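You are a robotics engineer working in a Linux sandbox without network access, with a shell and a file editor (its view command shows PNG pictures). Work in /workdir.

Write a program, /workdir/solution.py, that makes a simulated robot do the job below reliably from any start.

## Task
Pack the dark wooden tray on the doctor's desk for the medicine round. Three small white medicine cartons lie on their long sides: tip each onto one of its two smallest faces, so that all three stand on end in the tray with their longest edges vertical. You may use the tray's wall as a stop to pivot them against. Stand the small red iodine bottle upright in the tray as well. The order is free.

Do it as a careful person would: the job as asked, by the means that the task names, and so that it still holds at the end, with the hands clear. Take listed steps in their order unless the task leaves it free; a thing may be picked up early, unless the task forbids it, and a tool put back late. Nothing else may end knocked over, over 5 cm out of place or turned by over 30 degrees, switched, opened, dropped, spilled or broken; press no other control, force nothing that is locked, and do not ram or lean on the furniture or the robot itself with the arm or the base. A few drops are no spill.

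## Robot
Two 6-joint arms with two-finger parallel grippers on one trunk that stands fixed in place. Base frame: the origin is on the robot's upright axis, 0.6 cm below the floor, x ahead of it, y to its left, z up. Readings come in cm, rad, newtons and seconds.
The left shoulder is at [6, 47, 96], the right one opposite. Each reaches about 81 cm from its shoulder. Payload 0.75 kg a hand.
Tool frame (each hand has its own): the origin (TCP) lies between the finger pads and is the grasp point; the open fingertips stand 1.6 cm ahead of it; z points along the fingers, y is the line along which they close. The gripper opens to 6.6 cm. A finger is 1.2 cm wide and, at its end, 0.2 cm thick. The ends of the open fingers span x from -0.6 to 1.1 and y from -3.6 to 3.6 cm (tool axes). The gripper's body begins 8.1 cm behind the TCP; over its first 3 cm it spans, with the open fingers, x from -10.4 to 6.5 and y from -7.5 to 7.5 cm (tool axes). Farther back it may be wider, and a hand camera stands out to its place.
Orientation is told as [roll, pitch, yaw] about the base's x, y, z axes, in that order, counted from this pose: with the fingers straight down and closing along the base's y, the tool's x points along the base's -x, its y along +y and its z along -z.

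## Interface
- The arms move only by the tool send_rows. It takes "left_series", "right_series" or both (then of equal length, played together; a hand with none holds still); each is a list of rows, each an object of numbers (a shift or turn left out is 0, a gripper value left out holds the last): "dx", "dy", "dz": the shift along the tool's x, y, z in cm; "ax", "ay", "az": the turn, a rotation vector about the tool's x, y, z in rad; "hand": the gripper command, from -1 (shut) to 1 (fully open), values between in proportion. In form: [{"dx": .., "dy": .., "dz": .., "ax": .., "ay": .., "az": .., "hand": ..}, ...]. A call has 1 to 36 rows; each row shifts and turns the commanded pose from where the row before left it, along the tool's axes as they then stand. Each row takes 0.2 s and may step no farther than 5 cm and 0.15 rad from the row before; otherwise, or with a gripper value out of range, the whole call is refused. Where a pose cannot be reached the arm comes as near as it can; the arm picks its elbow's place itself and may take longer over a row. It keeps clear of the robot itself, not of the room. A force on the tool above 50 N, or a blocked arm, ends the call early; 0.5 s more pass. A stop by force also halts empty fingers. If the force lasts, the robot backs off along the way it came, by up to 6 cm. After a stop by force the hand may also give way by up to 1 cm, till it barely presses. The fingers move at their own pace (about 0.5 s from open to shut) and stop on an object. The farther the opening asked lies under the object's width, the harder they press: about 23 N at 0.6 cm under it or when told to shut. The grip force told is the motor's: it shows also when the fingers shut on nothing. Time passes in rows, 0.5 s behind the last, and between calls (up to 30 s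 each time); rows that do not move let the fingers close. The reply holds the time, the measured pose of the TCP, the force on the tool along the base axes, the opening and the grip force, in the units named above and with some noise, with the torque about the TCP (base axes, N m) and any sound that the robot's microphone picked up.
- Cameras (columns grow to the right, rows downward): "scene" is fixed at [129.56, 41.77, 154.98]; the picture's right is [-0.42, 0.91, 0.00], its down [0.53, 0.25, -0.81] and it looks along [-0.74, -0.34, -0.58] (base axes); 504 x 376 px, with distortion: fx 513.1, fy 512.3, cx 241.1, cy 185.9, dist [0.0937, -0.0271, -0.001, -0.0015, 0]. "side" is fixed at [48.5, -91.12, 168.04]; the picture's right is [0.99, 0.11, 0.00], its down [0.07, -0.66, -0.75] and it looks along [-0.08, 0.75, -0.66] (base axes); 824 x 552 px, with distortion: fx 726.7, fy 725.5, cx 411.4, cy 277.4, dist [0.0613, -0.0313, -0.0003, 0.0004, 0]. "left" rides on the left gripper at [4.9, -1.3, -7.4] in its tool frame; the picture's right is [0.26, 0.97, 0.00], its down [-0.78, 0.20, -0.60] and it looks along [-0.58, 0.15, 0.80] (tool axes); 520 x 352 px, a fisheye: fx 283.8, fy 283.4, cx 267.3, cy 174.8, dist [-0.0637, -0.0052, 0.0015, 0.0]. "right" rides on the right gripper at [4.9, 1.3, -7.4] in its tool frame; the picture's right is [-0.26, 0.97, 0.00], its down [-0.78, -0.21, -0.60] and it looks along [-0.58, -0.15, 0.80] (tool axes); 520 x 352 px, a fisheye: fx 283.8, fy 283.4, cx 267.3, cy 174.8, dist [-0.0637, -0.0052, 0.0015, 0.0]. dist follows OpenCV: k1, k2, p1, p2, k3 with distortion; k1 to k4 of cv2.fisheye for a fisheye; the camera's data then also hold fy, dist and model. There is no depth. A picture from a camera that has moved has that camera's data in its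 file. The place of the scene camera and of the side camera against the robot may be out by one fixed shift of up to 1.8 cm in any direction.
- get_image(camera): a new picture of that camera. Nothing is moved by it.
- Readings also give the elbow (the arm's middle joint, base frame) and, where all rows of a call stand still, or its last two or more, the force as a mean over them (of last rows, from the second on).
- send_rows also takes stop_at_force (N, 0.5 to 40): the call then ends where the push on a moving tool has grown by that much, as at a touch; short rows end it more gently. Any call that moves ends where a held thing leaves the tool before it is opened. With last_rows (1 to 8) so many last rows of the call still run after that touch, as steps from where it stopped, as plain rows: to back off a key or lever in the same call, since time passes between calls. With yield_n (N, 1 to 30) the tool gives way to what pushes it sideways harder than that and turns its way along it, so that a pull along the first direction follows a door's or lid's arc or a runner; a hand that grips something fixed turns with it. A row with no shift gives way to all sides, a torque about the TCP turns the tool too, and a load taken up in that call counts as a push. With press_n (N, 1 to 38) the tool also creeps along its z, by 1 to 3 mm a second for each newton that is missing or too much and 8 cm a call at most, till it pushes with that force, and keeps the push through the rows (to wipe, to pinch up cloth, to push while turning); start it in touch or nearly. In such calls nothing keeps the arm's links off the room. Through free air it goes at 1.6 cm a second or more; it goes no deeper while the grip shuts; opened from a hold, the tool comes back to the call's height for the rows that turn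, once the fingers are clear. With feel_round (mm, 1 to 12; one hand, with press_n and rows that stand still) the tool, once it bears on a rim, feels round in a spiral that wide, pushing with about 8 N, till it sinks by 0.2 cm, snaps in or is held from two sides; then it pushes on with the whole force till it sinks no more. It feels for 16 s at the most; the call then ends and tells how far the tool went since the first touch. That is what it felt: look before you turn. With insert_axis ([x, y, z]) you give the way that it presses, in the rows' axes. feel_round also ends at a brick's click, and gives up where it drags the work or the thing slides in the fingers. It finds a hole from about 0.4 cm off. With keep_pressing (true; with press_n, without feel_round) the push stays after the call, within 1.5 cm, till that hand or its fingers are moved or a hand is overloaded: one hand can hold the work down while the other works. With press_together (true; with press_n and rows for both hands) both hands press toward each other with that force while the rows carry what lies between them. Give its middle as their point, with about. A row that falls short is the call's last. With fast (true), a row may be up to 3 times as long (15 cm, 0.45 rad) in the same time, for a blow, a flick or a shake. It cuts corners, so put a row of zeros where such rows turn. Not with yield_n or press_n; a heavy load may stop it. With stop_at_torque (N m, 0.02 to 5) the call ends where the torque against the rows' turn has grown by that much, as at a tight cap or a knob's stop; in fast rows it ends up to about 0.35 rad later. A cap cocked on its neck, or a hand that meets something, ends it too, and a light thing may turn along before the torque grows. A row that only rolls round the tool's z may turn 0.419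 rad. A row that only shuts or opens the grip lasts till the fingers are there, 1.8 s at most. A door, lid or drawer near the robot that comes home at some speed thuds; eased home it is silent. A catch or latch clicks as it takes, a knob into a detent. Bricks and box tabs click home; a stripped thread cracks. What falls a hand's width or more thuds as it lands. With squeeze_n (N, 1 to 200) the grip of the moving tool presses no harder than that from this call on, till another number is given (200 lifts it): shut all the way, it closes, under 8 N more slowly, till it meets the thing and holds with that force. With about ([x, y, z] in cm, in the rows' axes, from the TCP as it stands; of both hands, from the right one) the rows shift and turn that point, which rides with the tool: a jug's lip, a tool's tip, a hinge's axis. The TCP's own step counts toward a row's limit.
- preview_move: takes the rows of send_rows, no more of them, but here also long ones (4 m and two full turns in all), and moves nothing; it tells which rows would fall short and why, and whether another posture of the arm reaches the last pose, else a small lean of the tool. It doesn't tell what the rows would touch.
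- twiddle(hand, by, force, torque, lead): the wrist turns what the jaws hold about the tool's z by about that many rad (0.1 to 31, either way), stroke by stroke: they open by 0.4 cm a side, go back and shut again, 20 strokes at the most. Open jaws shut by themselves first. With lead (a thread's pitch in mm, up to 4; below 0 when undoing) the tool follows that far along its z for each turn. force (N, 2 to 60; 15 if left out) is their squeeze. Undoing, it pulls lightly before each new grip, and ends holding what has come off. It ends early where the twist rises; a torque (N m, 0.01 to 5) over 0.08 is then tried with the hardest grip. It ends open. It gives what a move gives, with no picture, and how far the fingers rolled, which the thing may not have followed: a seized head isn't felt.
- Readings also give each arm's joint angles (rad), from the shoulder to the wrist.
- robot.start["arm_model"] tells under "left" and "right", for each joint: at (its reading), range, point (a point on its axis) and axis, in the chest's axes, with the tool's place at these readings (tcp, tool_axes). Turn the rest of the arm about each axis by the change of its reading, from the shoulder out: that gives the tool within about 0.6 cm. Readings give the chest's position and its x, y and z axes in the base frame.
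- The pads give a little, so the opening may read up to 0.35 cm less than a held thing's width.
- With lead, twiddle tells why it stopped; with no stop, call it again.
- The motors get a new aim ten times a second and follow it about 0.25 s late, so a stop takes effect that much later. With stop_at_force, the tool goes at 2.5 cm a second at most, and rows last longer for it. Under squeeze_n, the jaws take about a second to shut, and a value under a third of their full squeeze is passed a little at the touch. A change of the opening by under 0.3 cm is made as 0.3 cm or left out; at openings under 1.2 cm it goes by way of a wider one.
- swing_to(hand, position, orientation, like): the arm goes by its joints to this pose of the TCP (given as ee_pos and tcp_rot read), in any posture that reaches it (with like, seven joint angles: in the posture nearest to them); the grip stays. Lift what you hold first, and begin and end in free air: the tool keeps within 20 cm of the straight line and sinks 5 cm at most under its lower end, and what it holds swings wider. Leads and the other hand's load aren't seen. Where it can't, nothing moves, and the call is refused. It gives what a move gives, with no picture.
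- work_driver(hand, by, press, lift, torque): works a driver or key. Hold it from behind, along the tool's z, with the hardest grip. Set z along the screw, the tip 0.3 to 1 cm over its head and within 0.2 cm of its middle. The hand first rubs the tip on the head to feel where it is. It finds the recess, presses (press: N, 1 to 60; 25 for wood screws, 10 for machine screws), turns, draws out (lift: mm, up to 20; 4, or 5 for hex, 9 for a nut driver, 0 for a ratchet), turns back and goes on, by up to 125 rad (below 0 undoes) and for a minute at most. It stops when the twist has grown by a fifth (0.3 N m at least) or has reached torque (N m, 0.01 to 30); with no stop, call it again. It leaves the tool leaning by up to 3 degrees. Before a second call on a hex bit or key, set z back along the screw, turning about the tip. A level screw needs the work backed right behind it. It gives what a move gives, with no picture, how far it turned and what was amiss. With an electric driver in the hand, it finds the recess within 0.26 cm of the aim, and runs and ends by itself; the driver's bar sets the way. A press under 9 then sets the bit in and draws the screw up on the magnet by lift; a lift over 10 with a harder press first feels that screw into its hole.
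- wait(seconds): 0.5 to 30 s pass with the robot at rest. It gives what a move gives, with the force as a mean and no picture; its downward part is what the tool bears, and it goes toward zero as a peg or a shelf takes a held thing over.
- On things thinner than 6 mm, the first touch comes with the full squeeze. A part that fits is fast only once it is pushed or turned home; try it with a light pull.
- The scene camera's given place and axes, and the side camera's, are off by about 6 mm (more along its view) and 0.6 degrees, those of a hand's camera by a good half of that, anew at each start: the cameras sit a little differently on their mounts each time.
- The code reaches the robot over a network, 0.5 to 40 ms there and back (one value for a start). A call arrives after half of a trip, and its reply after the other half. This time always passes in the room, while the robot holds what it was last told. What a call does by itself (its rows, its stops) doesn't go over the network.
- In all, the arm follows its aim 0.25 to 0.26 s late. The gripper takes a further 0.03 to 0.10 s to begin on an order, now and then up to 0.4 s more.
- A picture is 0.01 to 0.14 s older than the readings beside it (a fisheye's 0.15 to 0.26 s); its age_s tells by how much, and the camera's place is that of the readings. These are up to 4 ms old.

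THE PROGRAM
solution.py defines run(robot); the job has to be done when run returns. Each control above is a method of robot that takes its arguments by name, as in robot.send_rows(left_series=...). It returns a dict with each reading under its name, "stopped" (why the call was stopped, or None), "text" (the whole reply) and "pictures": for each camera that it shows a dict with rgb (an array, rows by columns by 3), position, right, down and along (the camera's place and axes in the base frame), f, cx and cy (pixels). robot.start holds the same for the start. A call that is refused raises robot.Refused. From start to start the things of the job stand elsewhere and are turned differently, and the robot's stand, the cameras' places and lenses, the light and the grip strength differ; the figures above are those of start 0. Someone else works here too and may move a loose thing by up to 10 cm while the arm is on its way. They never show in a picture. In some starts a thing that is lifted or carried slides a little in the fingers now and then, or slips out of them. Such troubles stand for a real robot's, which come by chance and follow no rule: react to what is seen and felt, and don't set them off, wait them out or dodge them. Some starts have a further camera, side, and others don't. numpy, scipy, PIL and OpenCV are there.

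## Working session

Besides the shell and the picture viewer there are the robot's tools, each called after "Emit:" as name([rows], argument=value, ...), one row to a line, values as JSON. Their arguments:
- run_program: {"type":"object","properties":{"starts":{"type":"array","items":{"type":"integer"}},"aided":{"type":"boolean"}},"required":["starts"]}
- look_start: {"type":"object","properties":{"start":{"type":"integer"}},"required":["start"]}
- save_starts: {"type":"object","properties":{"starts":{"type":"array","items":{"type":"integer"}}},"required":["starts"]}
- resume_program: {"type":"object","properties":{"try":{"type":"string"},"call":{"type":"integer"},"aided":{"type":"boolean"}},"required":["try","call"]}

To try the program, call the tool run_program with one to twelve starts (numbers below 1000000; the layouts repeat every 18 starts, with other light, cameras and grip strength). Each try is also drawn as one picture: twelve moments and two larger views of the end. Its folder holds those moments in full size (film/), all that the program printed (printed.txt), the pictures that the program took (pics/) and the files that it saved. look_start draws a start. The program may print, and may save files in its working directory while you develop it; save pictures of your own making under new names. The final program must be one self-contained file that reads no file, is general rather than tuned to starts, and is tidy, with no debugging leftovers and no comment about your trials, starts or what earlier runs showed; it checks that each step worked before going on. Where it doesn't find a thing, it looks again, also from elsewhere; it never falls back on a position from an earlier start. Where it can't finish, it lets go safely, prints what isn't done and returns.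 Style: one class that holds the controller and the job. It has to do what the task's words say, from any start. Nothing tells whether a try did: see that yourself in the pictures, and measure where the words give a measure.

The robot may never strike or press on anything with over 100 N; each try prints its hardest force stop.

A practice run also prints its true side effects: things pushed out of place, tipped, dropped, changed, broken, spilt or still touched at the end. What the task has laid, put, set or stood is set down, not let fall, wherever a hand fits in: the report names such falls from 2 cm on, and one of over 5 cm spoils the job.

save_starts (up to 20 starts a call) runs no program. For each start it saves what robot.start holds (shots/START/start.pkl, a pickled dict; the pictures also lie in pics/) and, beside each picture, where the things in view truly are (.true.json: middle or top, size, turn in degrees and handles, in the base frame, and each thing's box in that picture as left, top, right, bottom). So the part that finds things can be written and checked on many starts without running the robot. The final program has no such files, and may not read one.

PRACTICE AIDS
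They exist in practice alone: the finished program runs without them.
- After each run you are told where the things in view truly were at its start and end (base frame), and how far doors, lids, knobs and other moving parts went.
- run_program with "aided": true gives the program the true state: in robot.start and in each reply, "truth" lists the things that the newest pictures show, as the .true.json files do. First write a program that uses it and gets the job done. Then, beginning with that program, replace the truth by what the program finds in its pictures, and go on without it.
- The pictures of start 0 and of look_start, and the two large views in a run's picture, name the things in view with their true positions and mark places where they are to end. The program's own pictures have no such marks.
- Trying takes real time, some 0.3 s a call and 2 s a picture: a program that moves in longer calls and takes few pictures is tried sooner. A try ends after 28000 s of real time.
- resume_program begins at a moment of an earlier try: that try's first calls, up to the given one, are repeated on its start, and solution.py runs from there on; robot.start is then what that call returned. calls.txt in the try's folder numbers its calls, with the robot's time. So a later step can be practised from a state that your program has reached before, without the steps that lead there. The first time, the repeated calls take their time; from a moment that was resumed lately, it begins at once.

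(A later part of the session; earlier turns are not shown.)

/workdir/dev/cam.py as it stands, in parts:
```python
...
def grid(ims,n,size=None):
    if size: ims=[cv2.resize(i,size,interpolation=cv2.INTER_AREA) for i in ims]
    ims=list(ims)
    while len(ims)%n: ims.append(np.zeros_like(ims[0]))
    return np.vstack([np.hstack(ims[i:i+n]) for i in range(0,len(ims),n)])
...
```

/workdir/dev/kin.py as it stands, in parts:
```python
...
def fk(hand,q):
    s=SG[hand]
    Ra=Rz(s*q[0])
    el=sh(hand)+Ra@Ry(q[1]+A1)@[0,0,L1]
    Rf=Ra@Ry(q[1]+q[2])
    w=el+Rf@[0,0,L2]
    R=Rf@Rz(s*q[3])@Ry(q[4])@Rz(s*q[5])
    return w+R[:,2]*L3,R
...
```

Emit:
run_program(starts=[3,4,5,6,7,8], aided=true)

```text
start 3: the program ran to its end; ended at 171 s after 139 calls; force stops 0; side effects: none; picture: runs/009_start3/film.png
truly, at the start (base frame, cm): medicine box middle [31.6, -20.2, 76.9], turned 143.0 degrees; wooden tray middle [49.9, 1.0, 77.6], turned -92.0 degrees; medicine box middle [29.6, -0.8, 76.9], turned -46.0 degrees; medicine box middle [25.6, 16.0, 76.9], turned 95.0 degrees; iodine bottle middle [28.8, 23.3, 78.7], turned 178.0 degrees; wooden tray top [49.9, 1.0, 75.7], turned -92.0 degrees; mouse mat middle [51.2, 1.6, 74.5], turned -162.0 degrees
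truly, at the end (base frame, cm): medicine box middle [54.3, -4.5, 79.6], turned -39.0 degrees; wooden tray middle [49.9, 1.0, 77.6], turned -92.0 degrees; medicine box middle [42.7, 0.8, 79.6], turned 141.0 degrees; medicine box middle [45.8, 8.2, 79.6], turned -39.0 degrees; iodine bottle middle [55.3, 7.8, 79.9], turned -80.0 degrees; wooden tray top [49.9, 1.0, 75.7], turned -92.0 degrees
truly, parts that move: desk upper drawer slides from 0 (shut) to 330 (open) mm: 0 at the start, 0 to 0 on the way, 0 at the end; keyboard nine key slides from 0 (shut) to 2 (open) mm: -0 at the start, -0 to -0 on the way, -0 at the end; keyboard eight key slides from 0 (shut) to 2 (open) mm: -0 at the start, -0 to -0 on the way, -0 at the end; keyboard six key slides from 0 (shut) to 2 (open) mm: -0 at the start, -0 to -0 on the way, -0 at the end; keyboard seven key slides from 0 (shut) to 2 (open) mm: -0 at the start, -0 to -0 on the way, -0 at the end; keyboard five key slides from 0 (shut) to 2 (open) mm: -0 at the start, -0 to -0 on the way, -0 at the end; keyboard print key slides from 0 (shut) to 2 (open) mm: -0 at the start, -0 to -0 on the way, -0 at the end; keyboard three key slides from 0 (shut) to 2 (open) mm: -0 at the start, -0 to -0 on the way, -0 at the end
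END 4

start 4: the program ran to its end; ended at 173 s after 138 calls; force stops 0; side effects: none; picture: runs/009_start4/film.png
truly, at the start (base frame, cm): medicine box middle [33.2, -14.1, 76.5], turned 14.0 degrees; wooden tray middle [50.0, 0.1, 77.1], turned -88.0 degrees; medicine box middle [29.1, -4.8, 76.5], turned 41.0 degrees; medicine box middle [32.2, 9.1, 76.5], turned -21.0 degrees; iodine bottle middle [26.9, 16.0, 78.2], turned 150.0 degrees; wooden tray top [50.0, 0.1, 75.3], turned -88.0 degrees; mouse mat middle [51.3, 0.8, 74.1], turned -158.0 degrees; keyboard nine key middle [64.8, 10.8, 75.8], slid to -0.0 (shut 0.0, open 0.2); keyboard six key middle [64.8, 12.9, 75.7], slid to -0.0 (shut 0.0, open 0.2); keyboard three key middle [64.8, 15.0, 75.6], slid to -0.0 (shut 0.0, open 0.2); desk upper drawer middle [40.6, 8.7, 59.3], slid to 0.0 (shut 0.0, open 33.0); keyboard eight key middle [66.9, 10.9, 75.8], slid to -0.0 (shut 0.0, open 0.2); keyboard five key middle [66.9, 13.0, 75.7], slid to -0.0 (shut 0.0, open 0.2); keyboard two key middle [66.9, 15.1, 75.6], slid to -0.0 (shut 0.0, open 0.2); keyboard seven key middle [69.0, 10.9, 75.8], slid to -0.0 (shut 0.0, open 0.2); keyboard four key middle [69.0, 13.0, 75.7], slid to -0.0 (shut 0.0, open 0.2)
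truly, at the end (base frame, cm): medicine box middle [44.3, -4.5, 79.1], turned -157.0 degrees; wooden tray middle [50.0, 0.1, 77.1], turned -88.0 degrees; medicine box middle [54.9, 6.6, 79.1], turned -157.0 degrees; medicine box middle [44.4, 6.8, 79.1], turned -157.0 degrees; iodine bottle middle [54.7, -1.5, 79.5], turned 67.0 degrees; wooden tray top [50.0, 0.1, 75.3], turned -88.0 degrees
truly, parts that move: keyboard nine key slides from 0 (shut) to 2 (open) mm: -0 at the start, -0 to -0 on the way, -0 at the end; keyboard six key slides from 0 (shut) to 2 (open) mm: -0 at the start, -0 to -0 on the way, -0 at the end; keyboard three key slides from 0 (shut) to 2 (open) mm: -0 at the start, -0 to -0 on the way, -0 at the end; desk upper drawer slides from 0 (shut) to 330 (open) mm: 0 at the start, 0 to 0 on the way, 0 at the end; keyboard eight key slides from 0 (shut) to 2 (open) mm: -0 at the start, -0 to -0 on the way, -0 at the end; keyboard five key slides from 0 (shut) to 2 (open) mm: -0 at the start, -0 to -0 on the way, -0 at the end; keyboard two key slides from 0 (shut) to 2 (open) mm: -0 at the start, -0 to -0 on the way, -0 at the end; keyboard seven key slides from 0 (shut) to 2 (open) mm: -0 at the start, -0 to -0 on the way, -0 at the end
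END 4

start 5: the program ran to its end; ended at 183 s after 150 calls; force stops 0; side effects: none; picture: runs/009_start5/film.png
truly, at the start (base frame, cm): medicine box middle [28.0, -17.9, 77.0], turned 66.0 degrees; wooden tray middle [51.5, 0.7, 77.7], turned -92.0 degrees; medicine box middle [36.3, -1.3, 77.0], turned -96.0 degrees; medicine box middle [28.9, -5.5, 77.0], turned -145.0 degrees; iodine bottle middle [30.1, 22.2, 78.7], turned -171.0 degrees; wooden tray top [51.5, 0.7, 75.8], turned -92.0 degrees; mouse mat middle [52.8, 1.3, 74.6], turned -162.0 degrees; keyboard nine key middle [67.2, 10.2, 76.3], slid to -0.0 (shut 0.0, open 0.2); keyboard six key middle [67.3, 12.3, 76.2], slid to -0.0 (shut 0.0, open 0.2); keyboard three key middle [67.5, 14.4, 76.1], slid to -0.0 (shut 0.0, open 0.2); desk upper drawer middle [42.9, 10.0, 59.8], slid to 0.0 (shut 0.0, open 33.0)
truly, at the end (base frame, cm): medicine box middle [45.0, -2.3, 79.7], turned 165.0 degrees; wooden tray middle [51.5, 0.7, 77.7], turned -92.0 degrees; medicine box middle [55.5, -4.7, 79.7], turned 165.0 degrees; medicine box middle [53.6, 3.3, 79.7], turned -15.0 degrees; iodine bottle middle [46.7, 7.4, 80.0], turned -118.0 degrees; wooden tray top [51.5, 0.7, 75.8], turned -92.0 degrees
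truly, parts that move: keyboard nine key slides from 0 (shut) to 2 (open) mm: -0 at the start, -0 to -0 on the way, -0 at the end; keyboard six key slides from 0 (shut) to 2 (open) mm: -0 at the start, -0 to -0 on the way, -0 at the end; keyboard three key slides from 0 (shut) to 2 (open) mm: -0 at the start, -0 to -0 on the way, -0 at the end; desk upper drawer slides from 0 (shut) to 330 (open) mm: 0 at the start, 0 to 0 on the way, 0 at the end; keyboard eight key slides from 0 (shut) to 2 (open) mm: -0 at the start, -0 to -0 on the way, -0 at the end; keyboard five key slides from 0 (shut) to 2 (open) mm: -0 at the start, -0 to -0 on the way, -0 at the end; keyboard seven key slides from 0 (shut) to 2 (open) mm: -0 at the start, -0 to -0 on the way, -0 at the end; keyboard two key slides from 0 (shut) to 2 (open) mm: -0 at the start, -0 to -0 on the way, -0 at the end
MOVED at hover
END 4

start 6: the program ran to its end; ended at 187 s after 141 calls; force stops 0; side effects: none; picture: runs/009_start6/film.png
truly, at the start (base frame, cm): medicine box middle [42.3, -12.6, 76.7], turned 79.0 degrees; wooden tray middle [58.5, -2.3, 77.4], turned -95.0 degrees; medicine box middle [42.9, 0.9, 76.7], turned 63.0 degrees; medicine box middle [41.7, 11.4, 76.7], turned -144.0 degrees; iodine bottle middle [37.5, 20.3, 78.5], turned 8.0 degrees; wooden tray top [58.5, -2.3, 75.6], turned -95.0 degrees; mouse mat middle [59.9, -1.8, 74.4], turned -165.0 degrees
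truly, at the end (base frame, cm): medicine box middle [53.9, -5.1, 79.4], turned 168.0 degrees; wooden tray middle [58.5, -2.3, 77.4], turned -95.0 degrees; medicine box middle [62.6, -1.5, 79.4], turned -12.0 degrees; medicine box middle [63.1, -10.1, 79.4], turned 168.0 degrees; iodine bottle middle [57.1, 3.4, 79.8], turned 90.0 degrees; wooden tray top [58.5, -2.3, 75.6], turned -95.0 degrees
truly, parts that move: desk upper drawer slides from 0 (shut) to 330 (open) mm: 0 at the start, 0 to 0 on the way, 0 at the end; keyboard three key slides from 0 (shut) to 2 (open) mm: -0 at the start, -0 to -0 on the way, -0 at the end; keyboard six key slides from 0 (shut) to 2 (open) mm: -0 at the start, -0 to -0 on the way, -0 at the end; keyboard nine key slides from 0 (shut) to 2 (open) mm: -0 at the start, -0 to -0 on the way, -0 at the end; keyboard two key slides from 0 (shut) to 2 (open) mm: -0 at the start, -0 to -0 on the way, -0 at the end; keyboard five key slides from 0 (shut) to 2 (open) mm: -0 at the start, -0 to -0 on the way, -0 at the end; keyboard eight key slides from 0 (shut) to 2 (open) mm: -0 at the start, -0 to -0 on the way, -0 at the end; keyboard zero key slides from 0 (shut) to 2 (open) mm: -0 at the start, -0 to -0 on the way, -0 at the end
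END 4

start 7: the program ran to its end; ended at 101 s after 84 calls; force stops 0; side effects: none; picture: runs/009_start7/film.png
truly, at the start (base frame, cm): medicine box middle [35.2, -17.8, 77.5], turned -122.0 degrees; wooden tray middle [52.7, 4.6, 78.2], turned -83.0 degrees; medicine box middle [31.4, -5.2, 77.5], turned -54.0 degrees; medicine box middle [34.1, 5.1, 77.5], turned -53.0 degrees; iodine bottle middle [28.0, 15.4, 79.2], turned 120.0 degrees; wooden tray top [52.7, 4.6, 76.3], turned -83.0 degrees; mouse mat middle [53.9, 5.4, 75.1], turned -153.0 degrees; desk upper drawer middle [42.7, 12.5, 60.3], slid to 0.0 (shut 0.0, open 33.0); keyboard nine key middle [66.7, 16.5, 76.8], slid to -0.0 (shut 0.0, open 0.2); keyboard six key middle [66.5, 18.6, 76.7], slid to -0.0 (shut 0.0, open 0.2); keyboard three key middle [66.3, 20.7, 76.6], slid to -0.0 (shut 0.0, open 0.2); keyboard eight key middle [68.8, 16.7, 76.8], slid to -0.0 (shut 0.0, open 0.2); keyboard five key middle [68.6, 18.8, 76.7], slid to -0.0 (shut 0.0, open 0.2); keyboard two key middle [68.4, 20.8, 76.6], slid to -0.0 (shut 0.0, open 0.2); keyboard seven key middle [70.9, 16.9, 76.8], slid to -0.0 (shut 0.0, open 0.2); keyboard four key middle [70.7, 18.9, 76.7], slid to -0.0 (shut 0.0, open 0.2)
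truly, at the end (base frame, cm): medicine box middle [44.7, 9.4, 80.2], turned -9.0 degrees; wooden tray middle [52.7, 4.6, 78.2], turned -83.0 degrees; medicine box middle [31.4, -5.2, 77.5], turned -54.0 degrees; medicine box middle [34.1, -1.6, 77.5], turned -57.0 degrees; iodine bottle middle [57.2, 7.8, 80.5], turned -142.0 degrees; wooden tray top [52.7, 4.6, 76.3], turned -83.0 degrees
truly, parts that move: desk upper drawer slides from 0 (shut) to 330 (open) mm: 0 at the start, 0 to 0 on the way, 0 at the end; keyboard nine key slides from 0 (shut) to 2 (open) mm: -0 at the start, -0 to -0 on the way, -0 at the end; keyboard six key slides from 0 (shut) to 2 (open) mm: -0 at the start, -0 to -0 on the way, -0 at the end; keyboard three key slides from 0 (shut) to 2 (open) mm: -0 at the start, -0 to -0 on the way, -0 at the end; keyboard eight key slides from 0 (shut) to 2 (open) mm: -0 at the start, -0 to -0 on the way, -0 at the end; keyboard five key slides from 0 (shut) to 2 (open) mm: -0 at the start, -0 to -0 on the way, -0 at the end; keyboard two key slides from 0 (shut) to 2 (open) mm: -0 at the start, -0 to -0 on the way, -0 at the end; keyboard seven key slides from 0 (shut) to 2 (open) mm: -0 at the start, -0 to -0 on the way, -0 at the end
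MOVED at hover
END 2

start 8: the program ran to its end; ended at 191 s after 141 calls; force stops 0; side effects: none; picture: runs/009_start8/film.png
truly, at the start (base frame, cm): medicine box middle [38.4, -21.6, 76.9], turned -176.0 degrees; wooden tray middle [58.2, -8.4, 77.6], turned -96.0 degrees; medicine box middle [38.4, -12.7, 76.9], turned 5.0 degrees; medicine box middle [37.6, -2.1, 76.9], turned 38.0 degrees; iodine bottle middle [41.8, 7.3, 78.7], turned 127.0 degrees; wooden tray top [58.2, -8.4, 75.8], turned -96.0 degrees; mouse mat middle [59.6, -7.9, 74.6], turned -166.0 degrees
truly, at the end (base frame, cm): medicine box middle [61.1, -8.3, 79.6], turned -132.0 degrees; wooden tray middle [58.2, -8.4, 77.6], turned -96.0 degrees; medicine box middle [52.8, -14.2, 79.6], turned 48.0 degrees; medicine box middle [53.9, -1.0, 79.6], turned 48.0 degrees; iodine bottle middle [63.1, -15.1, 80.0], turned 45.0 degrees; wooden tray top [58.2, -8.4, 75.8], turned -96.0 degrees
truly, parts that move: desk upper drawer slides from 0 (shut) to 330 (open) mm: 0 at the start, 0 to 0 on the way, 0 at the end; keyboard nine key slides from 0 (shut) to 2 (open) mm: -0 at the start, -0 to -0 on the way, -0 at the end; keyboard six key slides from 0 (shut) to 2 (open) mm: -0 at the start, -0 to -0 on the way, -0 at the end; keyboard three key slides from 0 (shut) to 2 (open) mm: -0 at the start, -0 to -0 on the way, -0 at the end; keyboard eight key slides from 0 (shut) to 2 (open) mm: -0 at the start, -0 to -0 on the way, -0 at the end; keyboard five key slides from 0 (shut) to 2 (open) mm: -0 at the start, -0 to -0 on the way, -0 at the end; keyboard two key slides from 0 (shut) to 2 (open) mm: -0 at the start, -0 to -0 on the way, -0 at the end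; keyboard seven key slides from 0 (shut) to 2 (open) mm: -0 at the start, -0 to -0 on the way, -0 at the end
END 4
```

```bash
cd /workdir && cat runs/009_start7/notes.txt | cut -c1-110; grep -h "down " runs/009_start*/notes.txt | grep -v tool; grep -A3 -B3 MOVED runs/009_start5/notes.txt
```

```text
carton side right [34.1  5.1 77.5] [-28.    62.    12.85] [58.59  1.8  80.2 ]
    hover [34.2, -0.4, 77.5] tool [-6.7 -3.3  5.3] -55.0 0 75.0 op 6.61
MOVED at hover
bottle end left [28.   15.4  79.25] [50.   50.   -6.46] [57.73  8.74 80.55]
    hover [28.0, 15.4, 79.2] tool [ 0.5  0.2 10.5] 120.0 0 75.0 op 6.61
    near [28.0, 15.4, 79.2] tool [0.5 0.2 4.2] 120.0 0 75.0 op 6.61
    at [28.0, 15.4, 79.2] tool [ 0.4 -0.1  0.3] 120.0 0 75.0 op 6.61
    shut [28.2, 15.4, 79.2] tool [ 0.4 -0.1  0.2] 121.0 0 75.0 op 3.81
    lifted [27.8, 15.5, 85.2] tool [ 0.4 -0.   0.2] 121.0 1 80.9 op 3.81
    over [57.2, 8.3, 84.1] tool [ 0.3 -0.2 -0. ] -142.0 1 79.8 op 3.78
    low [57.1, 8.2, 81.6] tool [ 0.3 -0.2 -0. ] -142.0 1 77.3 op 3.78
    down 0.44/6.6 0.21/6.0 0.01/6.6 0.02/9.3
    down [57.2, 8.0, 80.6] tool [ 0.4 -0.2 -0.1] -142.0 1 76.2 op 3.78
carton side right [ 35.2 -17.8  77.5] [-20.    70.    22.81] [47.31  7.46 80.2 ]
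    hover [35.2, -17.8, 77.5] tool [-0.8  0.1  8.1] -122.0 0 75.0 op 6.61
    near [35.2, -17.8, 77.5] tool [0.7 0.  4.6] -122.0 0 75.0 op 6.61
    at [35.2, -17.8, 77.5] tool [ 1.5 -0.1  1.9] -122.0 0 75.0 op 6.61
    shut [34.7, -17.5, 77.5] tool [1.5 0.5 1.8] -117.0 0 75.0 op 3.01
    lifted [34.4, -17.9, 83.0] tool [1.5 0.4 1.7] -118.0 2 80.4 op 3.01
    over [44.6, 9.3, 83.0] tool [2.5 2.6 0.4] -99.0 88 78.9 op 2.97
    low [44.6, 9.3, 81.7] tool [2.6 2.6 0.3] -100.0 88 77.6 op 2.97
    down 0.49/7.7 0.11/7.7 0.07/9.7 -0.06/10.3
    down [44.7, 9.5, 80.3] tool [2.5 2.7 0.4] -93.0 89 76.3 op 2.97
END 2
    down 0.77/5.5 0.33/5.7 -0.06/9.1 -0.16/9.9
    down 0.53/3.5 -0.04/4.2 -0.16/6.5 -0.12/9.1
    down 0.7/7.1 0.12/6.7 -0.03/9.7 -0.05/13.9
    down 0.65/5.1 0.2/5.3 -0.12/5.8 -0.31/7.9
    down 0.79/4.4 0.51/4.7 0.04/8.9 -0.03/12.8
    down 0.7/7.3 0.12/7.0 -0.02/10.2 -0.2/13.2
    down 0.91/4.7 0.33/5.4 -0.01/7.9 -0.21/8.1
    down 0.59/8.7 0.14/8.5 -0.04/11.0 -0.2/11.7
    down 0.64/7.4 0.11/7.2 -0.15/9.3 0.03/10.9
    down 0.71/7.8 0.13/7.3 0.05/8.5 -0.14/11.3
    down 0.56/6.4 0.09/6.4 -0.1/8.0 -0.14/9.8
    down 0.57/4.0 0.19/4.4 -0.11/7.3 -0.12/10.0
    down 0.94/3.4 -0.24/3.5 -0.23/6.8 -0.2/7.3
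    down 0.6/10.2 0.09/9.4 -0.13/7.9 -0.35/10.1
    down 0.32/6.9 0.02/6.9 0.0/8.6 -0.15/10.7
    down 0.7/8.1 0.22/7.9 -0.17/10.8 -0.3/12.0
    down 0.44/6.6 0.21/6.0 0.01/6.6 0.02/9.3
    down 0.49/7.7 0.11/7.7 0.07/9.7 -0.06/10.3
    down 0.59/4.9 0.04/5.2 0.05/8.3 -0.03/8.6
    down 0.56/5.9 0.17/7.1 0.03/8.0 -0.03/9.3
    down 0.5/6.6 0.04/5.7 -0.06/10.9 -0.11/12.6
    down 0.6/7.0 0.1/6.9 0.04/9.2 0.03/10.5
carton side left [28.9 -5.5 77. ] [-28.    62.   -10.06] [57.12  4.01 79.7 ]
    hover [29.6, -8.5, 77.0] tool [-1.8 -2.8  7.9] -143.0 0 74.5 op 6.6
MOVED at hover
carton side right [29.6 -8.5 77. ] [-28.    62.    77.05] [53.62  4.13 79.7 ]
    hover [29.6, -8.5, 77.0] tool [-1.9  0.2  7.9] -143.0 0 74.5 op 6.6
    near [29.6, -8.5, 77.0] tool [ 0.2 -0.2  4.7] -143.0 0 74.5 op 6.6
```

View /workdir/runs/009_start7/film.png

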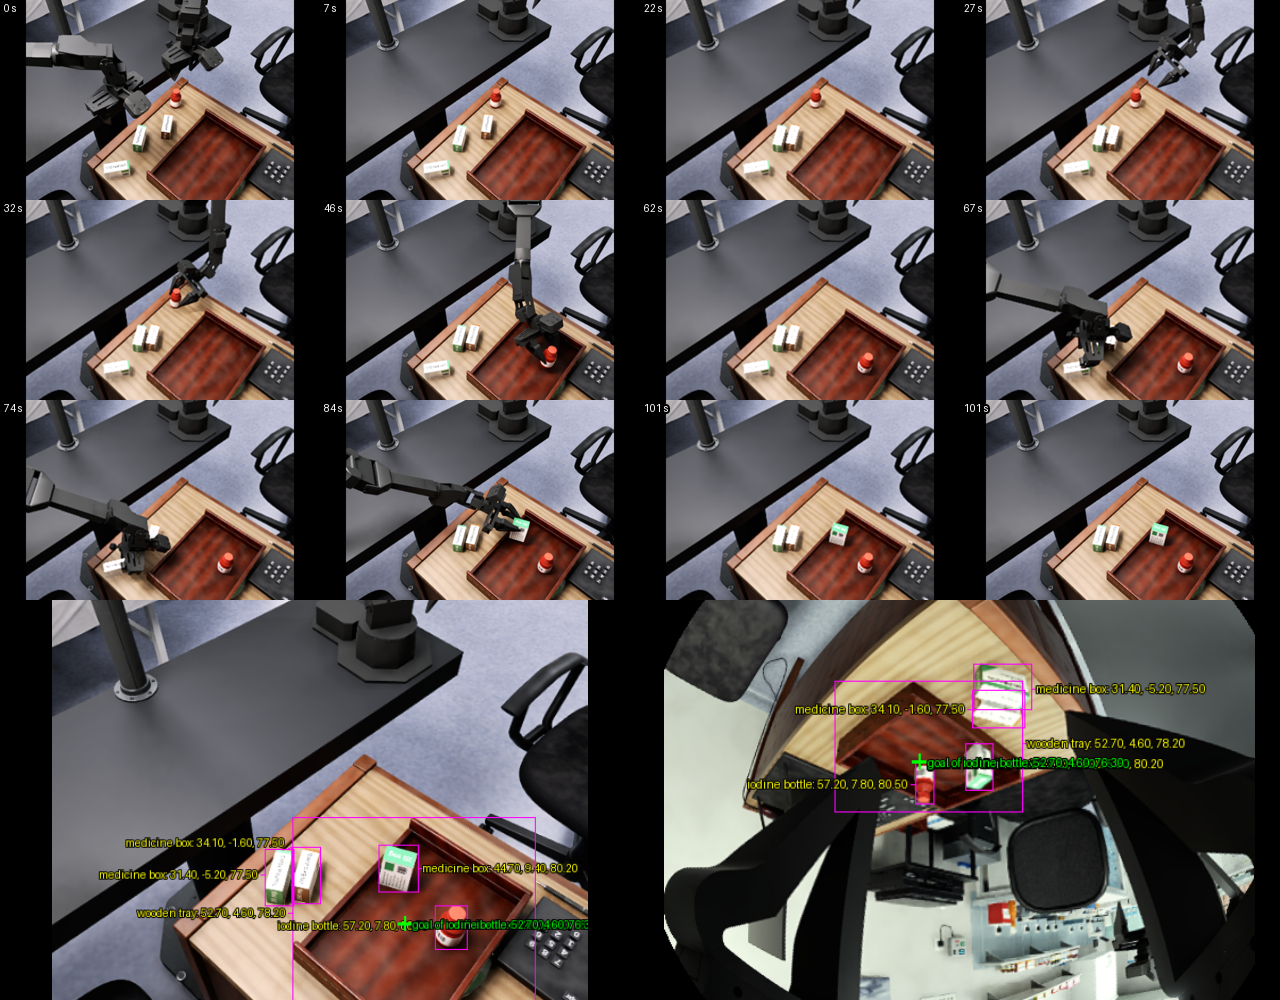

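Emit:
run_program(starts=[19,10,11,12,13,14,15,16,17], aided=true)

```text
start 19: the program ran to its end; ended at 173 s after 139 calls; force stops 0; side effects: none; picture: runs/010_start19/film.png
truly, at the start (base frame, cm): medicine box middle [31.1, -12.3, 76.5], turned 124.0 degrees; wooden tray middle [54.8, 2.3, 77.2], turned -91.0 degrees; medicine box middle [32.0, -2.1, 76.5], turned -171.0 degrees; medicine box middle [38.0, 12.7, 76.5], turned 44.0 degrees; iodine bottle middle [50.0, 23.0, 78.3], turned -150.0 degrees; wooden tray top [54.8, 2.3, 75.3], turned -91.0 degrees; mouse mat middle [56.1, 2.9, 74.2], turned -161.0 degrees; keyboard three key middle [70.5, 16.3, 75.7], slid to -0.0 (shut 0.0, open 0.2); keyboard six key middle [70.3, 14.2, 75.8], slid to -0.0 (shut 0.0, open 0.2); keyboard nine key middle [70.2, 12.1, 75.8], slid to -0.0 (shut 0.0, open 0.2); keyboard two key middle [72.6, 16.2, 75.7], slid to -0.0 (shut 0.0, open 0.2)
truly, at the end (base frame, cm): medicine box middle [57.4, -4.6, 79.2], turned -19.0 degrees; wooden tray middle [54.8, 2.3, 77.2], turned -91.0 degrees; medicine box middle [49.4, 3.5, 79.2], turned -19.0 degrees; medicine box middle [60.8, 6.2, 79.2], turned -19.0 degrees; iodine bottle middle [50.5, 9.6, 79.5], turned -112.0 degrees; wooden tray top [54.8, 2.3, 75.3], turned -91.0 degrees
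truly, parts that move: keyboard three key slides from 0 (shut) to 2 (open) mm: -0 at the start, -0 to -0 on the way, -0 at the end; keyboard six key slides from 0 (shut) to 2 (open) mm: -0 at the start, -0 to -0 on the way, -0 at the end; keyboard nine key slides from 0 (shut) to 2 (open) mm: -0 at the start, -0 to -0 on the way, -0 at the end; keyboard two key slides from 0 (shut) to 2 (open) mm: -0 at the start, -0 to -0 on the way, -0 at the end; desk upper drawer slides from 0 (shut) to 330 (open) mm: 0 at the start, 0 to 0 on the way, 0 at the end; keyboard eight key slides from 0 (shut) to 2 (open) mm: -0 at the start, -0 to -0 on the way, -0 at the end; keyboard five key slides from 0 (shut) to 2 (open) mm: -0 at the start, -0 to -0 on the way, -0 at the end; keyboard seven key slides from 0 (shut) to 2 (open) mm: -0 at the start, -0 to -0 on the way, -0 at the end
END 4

start 10: the program ran to its end; ended at 175 s after 140 calls; force stops 0; side effects: none; picture: runs/010_start10/film.png
truly, at the start (base frame, cm): medicine box middle [33.0, -13.5, 76.6], turned 171.0 degrees; wooden tray middle [56.9, -0.9, 77.2], turned -95.0 degrees; medicine box middle [33.4, -4.0, 76.6], turned -93.0 degrees; medicine box middle [38.6, 10.5, 76.6], turned 173.0 degrees; iodine bottle middle [34.4, 23.2, 78.3], turned 88.0 degrees; wooden tray top [56.9, -0.9, 75.4], turned -95.0 degrees; mouse mat middle [58.3, -0.4, 74.2], turned -165.0 degrees; keyboard three key middle [73.5, 12.1, 75.7], slid to -0.0 (shut 0.0, open 0.2); keyboard six key middle [73.3, 10.0, 75.8], slid to -0.0 (shut 0.0, open 0.2)
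truly, at the end (base frame, cm): medicine box middle [50.6, -3.9, 79.2], turned -25.0 degrees; wooden tray middle [56.9, -0.9, 77.2], turned -95.0 degrees; medicine box middle [61.0, -4.0, 79.2], turned 155.0 degrees; medicine box middle [63.6, 6.0, 79.2], turned 155.0 degrees; iodine bottle middle [52.6, 6.6, 79.6], turned 137.0 degrees; wooden tray top [56.9, -0.9, 75.4], turned -95.0 degrees
truly, parts that move: keyboard three key slides from 0 (shut) to 2 (open) mm: -0 at the start, -0 to -0 on the way, -0 at the end; keyboard six key slides from 0 (shut) to 2 (open) mm: -0 at the start, -0 to -0 on the way, -0 at the end; desk upper drawer slides from 0 (shut) to 330 (open) mm: 0 at the start, 0 to 0 on the way, 0 at the end; keyboard nine key slides from 0 (shut) to 2 (open) mm: -0 at the start, -0 to -0 on the way, -0 at the end; keyboard eight key slides from 0 (shut) to 2 (open) mm: -0 at the start, -0 to -0 on the way, -0 at the end; keyboard five key slides from 0 (shut) to 2 (open) mm: -0 at the start, -0 to -0 on the way, -0 at the end; desk lower drawer slides from 0 (shut) to 330 (open) mm: 0 at the start, 0 to 0 on the way, 0 at the end; keyboard seven key slides from 0 (shut) to 2 (open) mm: -0 at the start, -0 to -0 on the way, -0 at the end
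END 4

start 11: the program ran to its end; ended at 174 s after 139 calls; force stops 0; side effects: none; picture: runs/010_start11/film.png
truly, at the start (base frame, cm): medicine box middle [28.2, -18.5, 76.6], turned 16.0 degrees; wooden tray middle [51.7, -5.4, 77.3], turned -94.0 degrees; medicine box middle [33.6, -6.1, 76.6], turned 74.0 degrees; medicine box middle [27.9, 0.8, 76.6], turned 96.0 degrees; iodine bottle middle [36.7, 18.3, 78.3], turned -70.0 degrees; wooden tray top [51.7, -5.4, 75.4], turned -94.0 degrees; keyboard nine key middle [67.7, 3.6, 75.9], slid to -0.0 (shut 0.0, open 0.2)
truly, at the end (base frame, cm): medicine box middle [51.1, -9.4, 79.3], turned 138.0 degrees; wooden tray middle [51.7, -5.4, 77.3], turned -94.0 degrees; medicine box middle [55.6, -3.4, 79.3], turned -42.0 degrees; medicine box middle [45.7, 0.6, 79.3], turned -42.0 degrees; iodine bottle middle [51.2, 5.2, 79.6], turned -71.0 degrees; wooden tray top [51.7, -5.4, 75.4], turned -94.0 degrees
truly, parts that move: keyboard nine key slides from 0 (shut) to 2 (open) mm: -0 at the start, -0 to -0 on the way, -0 at the end; desk upper drawer slides from 0 (shut) to 330 (open) mm: 0 at the start, 0 to 0 on the way, 0 at the end; keyboard six key slides from 0 (shut) to 2 (open) mm: -0 at the start, -0 to -0 on the way, -0 at the end; keyboard three key slides from 0 (shut) to 2 (open) mm: -0 at the start, -0 to -0 on the way, -0 at the end; keyboard eight key slides from 0 (shut) to 2 (open) mm: -0 at the start, -0 to -0 on the way, -0 at the end; keyboard five key slides from 0 (shut) to 2 (open) mm: -0 at the start, -0 to -0 on the way, -0 at the end; keyboard two key slides from 0 (shut) to 2 (open) mm: -0 at the start, -0 to -0 on the way, -0 at the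 end; keyboard seven key slides from 0 (shut) to 2 (open) mm: -0 at the start, -0 to -0 on the way, -0 at the end
END 4

start 12: the program ran to its end; ended at 177 s after 139 calls; force stops 0; side effects: none; picture: runs/010_start12/film.png
truly, at the start (base frame, cm): medicine box middle [32.4, -12.3, 77.2], turned 64.0 degrees; wooden tray middle [49.8, -2.0, 77.9], turned -91.0 degrees; medicine box middle [27.9, -1.4, 77.2], turned -162.0 degrees; medicine box middle [28.2, 7.1, 77.2], turned 108.0 degrees; iodine bottle middle [29.6, 18.1, 79.0], turned -51.0 degrees; wooden tray top [49.8, -2.0, 76.0], turned -91.0 degrees; mouse mat middle [51.1, -1.3, 74.9], turned -161.0 degrees
truly, at the end (base frame, cm): medicine box middle [44.3, -4.7, 79.9], turned -45.0 degrees; wooden tray middle [49.8, -2.0, 77.9], turned -91.0 degrees; medicine box middle [46.9, 3.5, 79.9], turned -45.0 degrees; medicine box middle [54.3, -4.6, 79.9], turned -45.0 degrees; iodine bottle middle [55.8, 5.6, 80.3], turned 36.0 degrees; wooden tray top [49.8, -2.0, 76.0], turned -91.0 degrees
truly, parts that move: desk upper drawer slides from 0 (shut) to 330 (open) mm: 0 at the start, 0 to 0 on the way, 0 at the end; keyboard nine key slides from 0 (shut) to 2 (open) mm: -0 at the start, -0 to -0 on the way, -0 at the end; keyboard six key slides from 0 (shut) to 2 (open) mm: -0 at the start, -0 to -0 on the way, -0 at the end; keyboard three key slides from 0 (shut) to 2 (open) mm: -0 at the start, -0 to -0 on the way, -0 at the end; keyboard eight key slides from 0 (shut) to 2 (open) mm: -0 at the start, -0 to -0 on the way, -0 at the end; keyboard five key slides from 0 (shut) to 2 (open) mm: -0 at the start, -0 to -0 on the way, -0 at the end; keyboard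 two key slides from 0 (shut) to 2 (open) mm: -0 at the start, -0 to -0 on the way, -0 at the end; keyboard seven key slides from 0 (shut) to 2 (open) mm: -0 at the start, -0 to -0 on the way, -0 at the end
END 4

start 13: the program ran to its end; ended at 246 s after 202 calls; force stops 0; side effects: none; picture: runs/010_start13/film.png
truly, at the start (base frame, cm): medicine box middle [37.4, -21.5, 77.2], turned -163.0 degrees; wooden tray middle [58.7, -1.3, 77.8], turned -94.0 degrees; medicine box middle [34.6, -1.1, 77.2], turned 86.0 degrees; medicine box middle [38.4, 7.6, 77.2], turned 160.0 degrees; iodine bottle middle [51.0, 20.2, 78.9], turned -102.0 degrees; wooden tray top [58.7, -1.3, 76.0], turned -94.0 degrees; mouse mat middle [60.0, -0.7, 74.8], turned -164.0 degrees
truly, at the end (base frame, cm): medicine box middle [52.6, -5.9, 79.8], turned -24.0 degrees; wooden tray middle [58.7, -1.3, 77.8], turned -94.0 degrees; medicine box middle [62.2, -3.1, 79.8], turned -24.0 degrees; medicine box middle [64.6, 5.9, 79.8], turned 156.0 degrees; iodine bottle middle [54.2, 6.2, 80.2], turned -23.0 degrees; wooden tray top [58.7, -1.3, 76.0], turned -94.0 degrees
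truly, parts that move: desk upper drawer slides from 0 (shut) to 330 (open) mm: 0 at the start, 0 to 0 on the way, 0 at the end; keyboard nine key slides from 0 (shut) to 2 (open) mm: -0 at the start, -0 to -0 on the way, -0 at the end; keyboard six key slides from 0 (shut) to 2 (open) mm: -0 at the start, -0 to -0 on the way, -0 at the end; keyboard three key slides from 0 (shut) to 2 (open) mm: -0 at the start, -0 to -0 on the way, -0 at the end; keyboard eight key slides from 0 (shut) to 2 (open) mm: -0 at the start, -0 to -0 on the way, -0 at the end; keyboard five key slides from 0 (shut) to 2 (open) mm: -0 at the start, -0 to -0 on the way, -0 at the end; desk lower drawer slides from 0 (shut) to 330 (open) mm: 0 at the start, 0 to 0 on the way, 0 at the end; keyboard seven key slides from 0 (shut) to 2 (open) mm: -0 at the start, -0 to -0 on the way, -0 at the end
MOVED at hover
STOP stopped in row 10 (left hand): the held thing left the tool; the commanded pose is now the measured one
LOST
STOP stopped in row 10 (left hand): the held thing left the tool; the commanded pose is now the measured one
LOST
END 4

start 14: the program ran to its end; ended at 175 s after 139 calls; force stops 0; side effects: none; picture: runs/010_start14/film.png
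truly, at the start (base frame, cm): medicine box middle [30.0, -16.2, 76.2], turned 95.0 degrees; wooden tray middle [52.3, -4.1, 76.9], turned -96.0 degrees; medicine box middle [30.3, -3.2, 76.2], turned 21.0 degrees; medicine box middle [34.2, 7.4, 76.2], turned -84.0 degrees; iodine bottle middle [30.7, 17.7, 78.0], turned -9.0 degrees; wooden tray top [52.3, -4.1, 75.1], turned -96.0 degrees; mouse mat middle [53.6, -3.6, 73.9], turned -166.0 degrees; desk upper drawer middle [44.3, 5.8, 59.0], slid to 0.0 (shut 0.0, open 33.0)
truly, at the end (base frame, cm): medicine box middle [54.9, -4.9, 78.9], turned -9.0 degrees; wooden tray middle [52.3, -4.1, 76.9], turned -96.0 degrees; medicine box middle [46.3, -10.9, 78.9], turned 171.0 degrees; medicine box middle [57.6, -12.8, 78.9], turned 171.0 degrees; iodine bottle middle [50.7, 2.3, 79.3], turned 48.0 degrees; wooden tray top [52.3, -4.1, 75.1], turned -96.0 degrees
truly, parts that move: desk upper drawer slides from 0 (shut) to 330 (open) mm: 0 at the start, 0 to 0 on the way, 0 at the end; keyboard nine key slides from 0 (shut) to 2 (open) mm: -0 at the start, -0 to -0 on the way, -0 at the end; keyboard six key slides from 0 (shut) to 2 (open) mm: -0 at the start, -0 to -0 on the way, -0 at the end; keyboard three key slides from 0 (shut) to 2 (open) mm: -0 at the start, -0 to -0 on the way, -0 at the end; keyboard eight key slides from 0 (shut) to 2 (open) mm: -0 at the start, -0 to -0 on the way, -0 at the end; keyboard five key slides from 0 (shut) to 2 (open) mm: -0 at the start, -0 to -0 on the way, -0 at the end; keyboard two key slides from 0 (shut) to 2 (open) mm: -0 at the start, -0 to -0 on the way, -0 at the end; keyboard seven key slides from 0 (shut) to 2 (open) mm: -0 at the start, -0 to -0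 on the way, -0 at the end
END 4

start 15: the program ran to its end; ended at 172 s after 139 calls; force stops 0; side effects: none; picture: runs/010_start15/film.png
truly, at the start (base frame, cm): medicine box middle [37.3, -20.9, 76.2], turned -137.0 degrees; wooden tray middle [56.0, -3.7, 76.8], turned -93.0 degrees; medicine box middle [38.6, -10.2, 76.2], turned -96.0 degrees; medicine box middle [34.5, -1.2, 76.2], turned -1.0 degrees; iodine bottle middle [39.0, 12.7, 77.9], turned 103.0 degrees; wooden tray top [56.0, -3.7, 75.0], turned -93.0 degrees; mouse mat middle [57.4, -3.2, 73.8], turned -163.0 degrees
truly, at the end (base frame, cm): medicine box middle [61.8, -7.5, 78.8], turned -19.0 degrees; wooden tray middle [56.0, -3.7, 76.8], turned -93.0 degrees; medicine box middle [58.4, 3.0, 78.8], turned 161.0 degrees; medicine box middle [53.7, -11.1, 78.8], turned 161.0 degrees; iodine bottle middle [51.1, 3.5, 79.2], turned 155.0 degrees; wooden tray top [56.0, -3.7, 75.0], turned -93.0 degrees
truly, parts that move: desk upper drawer slides from 0 (shut) to 330 (open) mm: 0 at the start, 0 to 0 on the way, 0 at the end; keyboard nine key slides from 0 (shut) to 2 (open) mm: -0 at the start, -0 to -0 on the way, -0 at the end; keyboard six key slides from 0 (shut) to 2 (open) mm: -0 at the start, -0 to -0 on the way, -0 at the end; keyboard eight key slides from 0 (shut) to 2 (open) mm: -0 at the start, -0 to -0 on the way, -0 at the end; keyboard three key slides from 0 (shut) to 2 (open) mm: -0 at the start, -0 to -0 on the way, -0 at the end; keyboard five key slides from 0 (shut) to 2 (open) mm: -0 at the start, -0 to -0 on the way, -0 at the end; keyboard seven key slides from 0 (shut) to 2 (open) mm: -0 at the start, -0 to -0 on the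 way, -0 at the end; keyboard two key slides from 0 (shut) to 2 (open) mm: -0 at the start, -0 to -0 on the way, -0 at the end
END 4

start 16: the program ran to its end; ended at 178 s after 139 calls; force stops 0; side effects: none; picture: runs/010_start16/film.png
truly, at the start (base frame, cm): medicine box middle [31.0, -6.0, 76.5], turned -11.0 degrees; wooden tray middle [51.3, 2.2, 77.1], turned -84.0 degrees; medicine box middle [29.7, 1.6, 76.5], turned -177.0 degrees; medicine box middle [31.1, 9.1, 76.5], turned -79.0 degrees; iodine bottle middle [36.0, 23.5, 78.2], turned -94.0 degrees; wooden tray top [51.3, 2.2, 75.3], turned -84.0 degrees; mouse mat middle [52.5, 3.0, 74.1], turned -154.0 degrees
truly, at the end (base frame, cm): medicine box middle [47.5, -4.5, 79.1], turned 161.0 degrees; wooden tray middle [51.3, 2.2, 77.1], turned -84.0 degrees; medicine box middle [45.7, 5.4, 79.1], turned -19.0 degrees; medicine box middle [54.2, -0.3, 79.1], turned -19.0 degrees; iodine bottle middle [55.9, 9.1, 79.5], turned -33.0 degrees; wooden tray top [51.3, 2.2, 75.3], turned -84.0 degrees
truly, parts that move: desk upper drawer slides from 0 (shut) to 330 (open) mm: 0 at the start, 0 to 0 on the way, 0 at the end; keyboard nine key slides from 0 (shut) to 2 (open) mm: -0 at the start, -0 to -0 on the way, -0 at the end; keyboard six key slides from 0 (shut) to 2 (open) mm: -0 at the start, -0 to -0 on the way, -0 at the end; keyboard three key slides from 0 (shut) to 2 (open) mm: -0 at the start, -0 to -0 on the way, -0 at the end; keyboard eight key slides from 0 (shut) to 2 (open) mm: -0 at the start, -0 to -0 on the way, -0 at the end; keyboard five key slides from 0 (shut) to 2 (open) mm: -0 at the start, -0 to -0 on the way, -0 at the end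; keyboard two key slides from 0 (shut) to 2 (open) mm: -0 at the start, -0 to -0 on the way, -0 at the end; keyboard seven key slides from 0 (shut) to 2 (open) mm: -0 at the start, -0 to -0 on the way, -0 at the end
END 4

start 17: the program ran to its end; ended at 180 s after 139 calls; force stops 0; side effects: none; picture: runs/010_start17/film.png
truly, at the start (base frame, cm): medicine box middle [37.0, -20.2, 77.2], turned 131.0 degrees; wooden tray middle [56.4, 0.2, 77.9], turned -93.0 degrees; medicine box middle [35.5, -8.2, 77.2], turned 168.0 degrees; medicine box middle [36.1, 7.3, 77.2], turned 109.0 degrees; iodine bottle middle [33.2, 22.6, 79.0], turned 18.0 degrees; wooden tray top [56.4, 0.2, 76.1], turned -93.0 degrees
truly, at the end (base frame, cm): medicine box middle [58.5, -3.2, 79.9], turned -19.0 degrees; wooden tray middle [56.5, 0.2, 77.9], turned -93.0 degrees; medicine box middle [50.3, -5.6, 79.9], turned -19.0 degrees; medicine box middle [51.7, 4.0, 79.9], turned -19.0 degrees; iodine bottle middle [58.8, 6.3, 80.3], turned 101.0 degrees; wooden tray top [56.5, 0.2, 76.1], turned -93.0 degrees
truly, parts that move: desk upper drawer slides from 0 (shut) to 330 (open) mm: 0 at the start, 0 to 0 on the way, 0 at the end; keyboard nine key slides from 0 (shut) to 2 (open) mm: -0 at the start, -0 to -0 on the way, -0 at the end; keyboard eight key slides from 0 (shut) to 2 (open) mm: -0 at the start, -0 to -0 on the way, -0 at the end; keyboard six key slides from 0 (shut) to 2 (open) mm: -0 at the start, -0 to -0 on the way, -0 at the end; keyboard five key slides from 0 (shut) to 2 (open) mm: -0 at the start, -0 to -0 on the way, -0 at the end; keyboard seven key slides from 0 (shut) to 2 (open) mm: -0 at the start, -0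 to -0 on the way, -0 at the end; keyboard three key slides from 0 (shut) to 2 (open) mm: -0 at the start, -0 to -0 on the way, -0 at the end; keyboard four key slides from 0 (shut) to 2 (open) mm: -0 at the start, -0 to -0 on the way, -0 at the end
END 4
```

```bash
cd /workdir && cat runs/010_start13/notes.txt | cut -c1-100 | head -48
```

```text
carton side right [34.6 -1.1 77.1] [-28.    62.     5.83] [63.94 -5.18 79.8 ]
    hover [37.3, -5.8, 77.2] tool [-5.9  2.8  5.7] 86.0 0 74.7 op 6.6
MOVED at hover
carton side right [37.3 -5.8 77.1] [-28.    62.     5.83] [63.94 -5.18 79.8 ]
    hover [37.3, -5.8, 77.2] tool [-2.2 -0.1  7.8] 86.0 0 74.7 op 6.6
    near [37.3, -5.8, 77.2] tool [-0.4 -0.1  4.2] 86.0 0 74.7 op 6.6
    at [37.3, -5.8, 77.2] tool [1.1 0.1 1.9] 86.0 0 74.7 op 6.6
    shut [36.7, -5.7, 77.2] tool [ 1.4 -0.5  1.8] 85.0 0 74.7 op 2.92
    lifted [36.9, -5.9, 82.5] tool [ 1.2 -0.3  1.9] 84.0 0 80.0 op 2.92
    over [62.1, -3.3, 83.1] tool [1.3 1.3 0.9] 153.0 88 79.0 op 2.92
    low [62.1, -3.3, 81.4] tool [1.4 1.3 0.9] 150.0 88 77.4 op 2.92
    down 0.44/7.2 -0.03/7.4 -0.07/10.6 -0.13/11.1
    down [62.3, -3.1, 79.9] tool [1.2 1.3 0.9] 154.0 88 75.9 op 2.92
carton side left [38.4  7.6 77.1] [-36.   54.   -5.4] [64.67  5.3  79.8 ]
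    hover [38.4, 7.6, 77.2] tool [-2.9 -0.5  7.5] 160.0 0 74.7 op 6.6
    near [38.4, 7.6, 77.2] tool [-1.1 -0.2  4.2] 160.0 0 74.7 op 6.6
    at [38.4, 7.6, 77.2] tool [1.  0.1 2.1] 160.0 0 74.7 op 6.6
    shut [38.8, 8.3, 77.2] tool [ 1.1 -0.6  2.1] 159.0 0 74.7 op 3.0
STOP stopped in row 10 (left hand): the held thing left the tool; the commanded pose is now the meas
    lifted [38.5, 8.7, 77.2] tool [-2.2 -0.7  6.2] 165.0 0 74.7 op 0.97
    over [38.5, 8.7, 77.2] tool [-2.2 -0.7  6.2] 165.0 0 74.7 op 0.97
LOST
carton side left [38.5  8.7 77.1] [-36.   54.   -5.4] [64.67  5.3  79.8 ]
    hover [38.5, 8.7, 77.2] tool [-2.8 -0.6  7.7] 165.0 0 74.7 op 6.6
    near [38.5, 8.7, 77.2] tool [-0.7 -0.3  4.2] 165.0 0 74.7 op 6.6
    at [38.5, 8.7, 77.2] tool [ 0.7 -0.1  2.1] 165.0 0 74.7 op 6.6
    shut [38.7, 9.2, 77.2] tool [ 0.8 -0.5  2.1] 165.0 0 74.7 op 2.98
    lifted [38.4, 9.4, 82.5] tool [ 0.6 -0.5  2. ] 165.0 1 79.9 op 2.92
    over [64.5, 5.9, 82.7] tool [1.  0.6 2.2] 23.0 87 78.6 op 2.91
    low [64.5, 5.9, 81.1] tool [1.2 0.6 2.2] 22.0 87 77.0 op 2.91
    down 1.43/4.7 0.83/4.0 0.32/5.2 -0.02/7.5
    down [64.7, 6.0, 80.0] tool [1.  0.8 2.2] 35.0 88 75.9 op 2.91
carton side right [ 37.4 -21.5  77.1] [-20.    70.    -5.32] [53.22 -7.83 79.8 ]
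    hover [37.4, -21.5, 77.2] tool [-0.9  0.4  7.8] -163.0 0 74.7 op 6.6
    near [37.4, -21.5, 77.2] tool [ 0.8 -0.1  4.5] -163.0 0 74.7 op 6.6
    at [37.4, -21.5, 77.2] tool [ 1.3 -0.2  1.8] -163.0 0 74.7 op 6.6
    shut [37.4, -21.5, 77.2] tool [ 1.3 -0.1  1.4] -163.0 0 74.7 op 2.96
    lifted [37.3, -21.8, 82.6] tool [ 1.3 -0.2  1.5] -164.0 2 80.0 op 2.96
    over [52.5, -6.3, 82.7] tool [1.8 1.4 1.2] 34.0 92 78.7 op 2.92
    low [52.4, -6.2, 81.1] tool [2.  1.4 1.2] 36.0 92 77.1 op 2.92
    down 0.61/5.8 0.03/7.6 0.1/8.0 -0.08/12.2
    down [52.5, -6.0, 79.9] tool [1.9 1.4 1. ] 87.0 90 75.9 op 2.94
bottle end left [51.   20.2  78.85] [ 35.    35.   -42.76] [53.96  2.64 80.15]
    hover [51.0, 20.2, 78.9] tool [1.1 0.5 8.2] -102.0 0 74.7 op 6.6
    near [51.0, 20.2, 78.9] tool [ 0.4 -0.1  3.3] -102.0 0 74.7 op 6.6
    at [51.0, 20.2, 78.9] tool [0.3 0.1 0.3] -102.0 0 74.7 op 6.6
    shut [51.3, 20.2, 78.9] tool [0.4 0.3 0.4] -101.0 0 74.7 op 3.77
STOP stopped in row 10 (left hand): the held thing left the tool; the commanded pose is now the meas
```

```bash
cd /workdir/dev && cat > data.py <<'E'
import glob,pickle,re
def runs():
    return {int(re.search(r'start(\d+)',f).group(1)):f for f in sorted(glob.glob('/workdir/runs/00[89]_*/log.pkl')+glob.glob('/workdir/runs/010_*/log.pkl'))}
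def groups(f):
    g={}
    for e in pickle.load(open(f,'rb')): g.setdefault(e['n'],[]).append(e)
    return list(g.values())
E
python - <<'E'
from cam import *
from data import *
R=runs(); ims=[]
def crop(e,name,k=None):
    t=[t for t in e['truth'] if t['name']==name][0]; l,tp,r,b=t['box']; H,W=e['pic']['rgb'].shape[:2]
    cx,cy,s=(l+r)/2,(tp+b)/2,max(r-l,b-tp)*0.58
    M=np.array([[250/s,0,250-cx*250/s],[0,250/s,200-cy*250/s]])
    im=cv2.warpAffine(e['pic']['rgb'][:,:,::-1],M,(500,400),flags=cv2.INTER_CUBIC)
    return (255*(im/255)**0.7).astype(np.uint8)
for s,c in((3,'side'),(6,'side'),(11,'scene'),(13,'scene'),(4,'left'),(4,'right'),(12,'left'),(12,'scene')):
    e=[e for e in groups(R[s])[0] if e['cam']==c][0]; ims.append(crop(e,'wooden tray'))
for s in (3,4):
  for g in groups(R[s]):
    for e in g:
        if e['tag'] in('hover','near') and e['cam']==e['arm']:
            t=fk(e['arm'],e['q'][e['arm']])[0]; x=min(e['truth'],key=lambda x:np.linalg.norm(x['centre']-t))
            if x['name'][0]=='i': ims.append(crop(e,'iodine bottle'))
cv2.imwrite('../v/a.png',grid(ims,4))
E
```

```text
Traceback (most recent call last):
  File "<stdin>", line 11, in <module>
  File "<stdin>", line 5, in crop
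KeyError: 'box'
```

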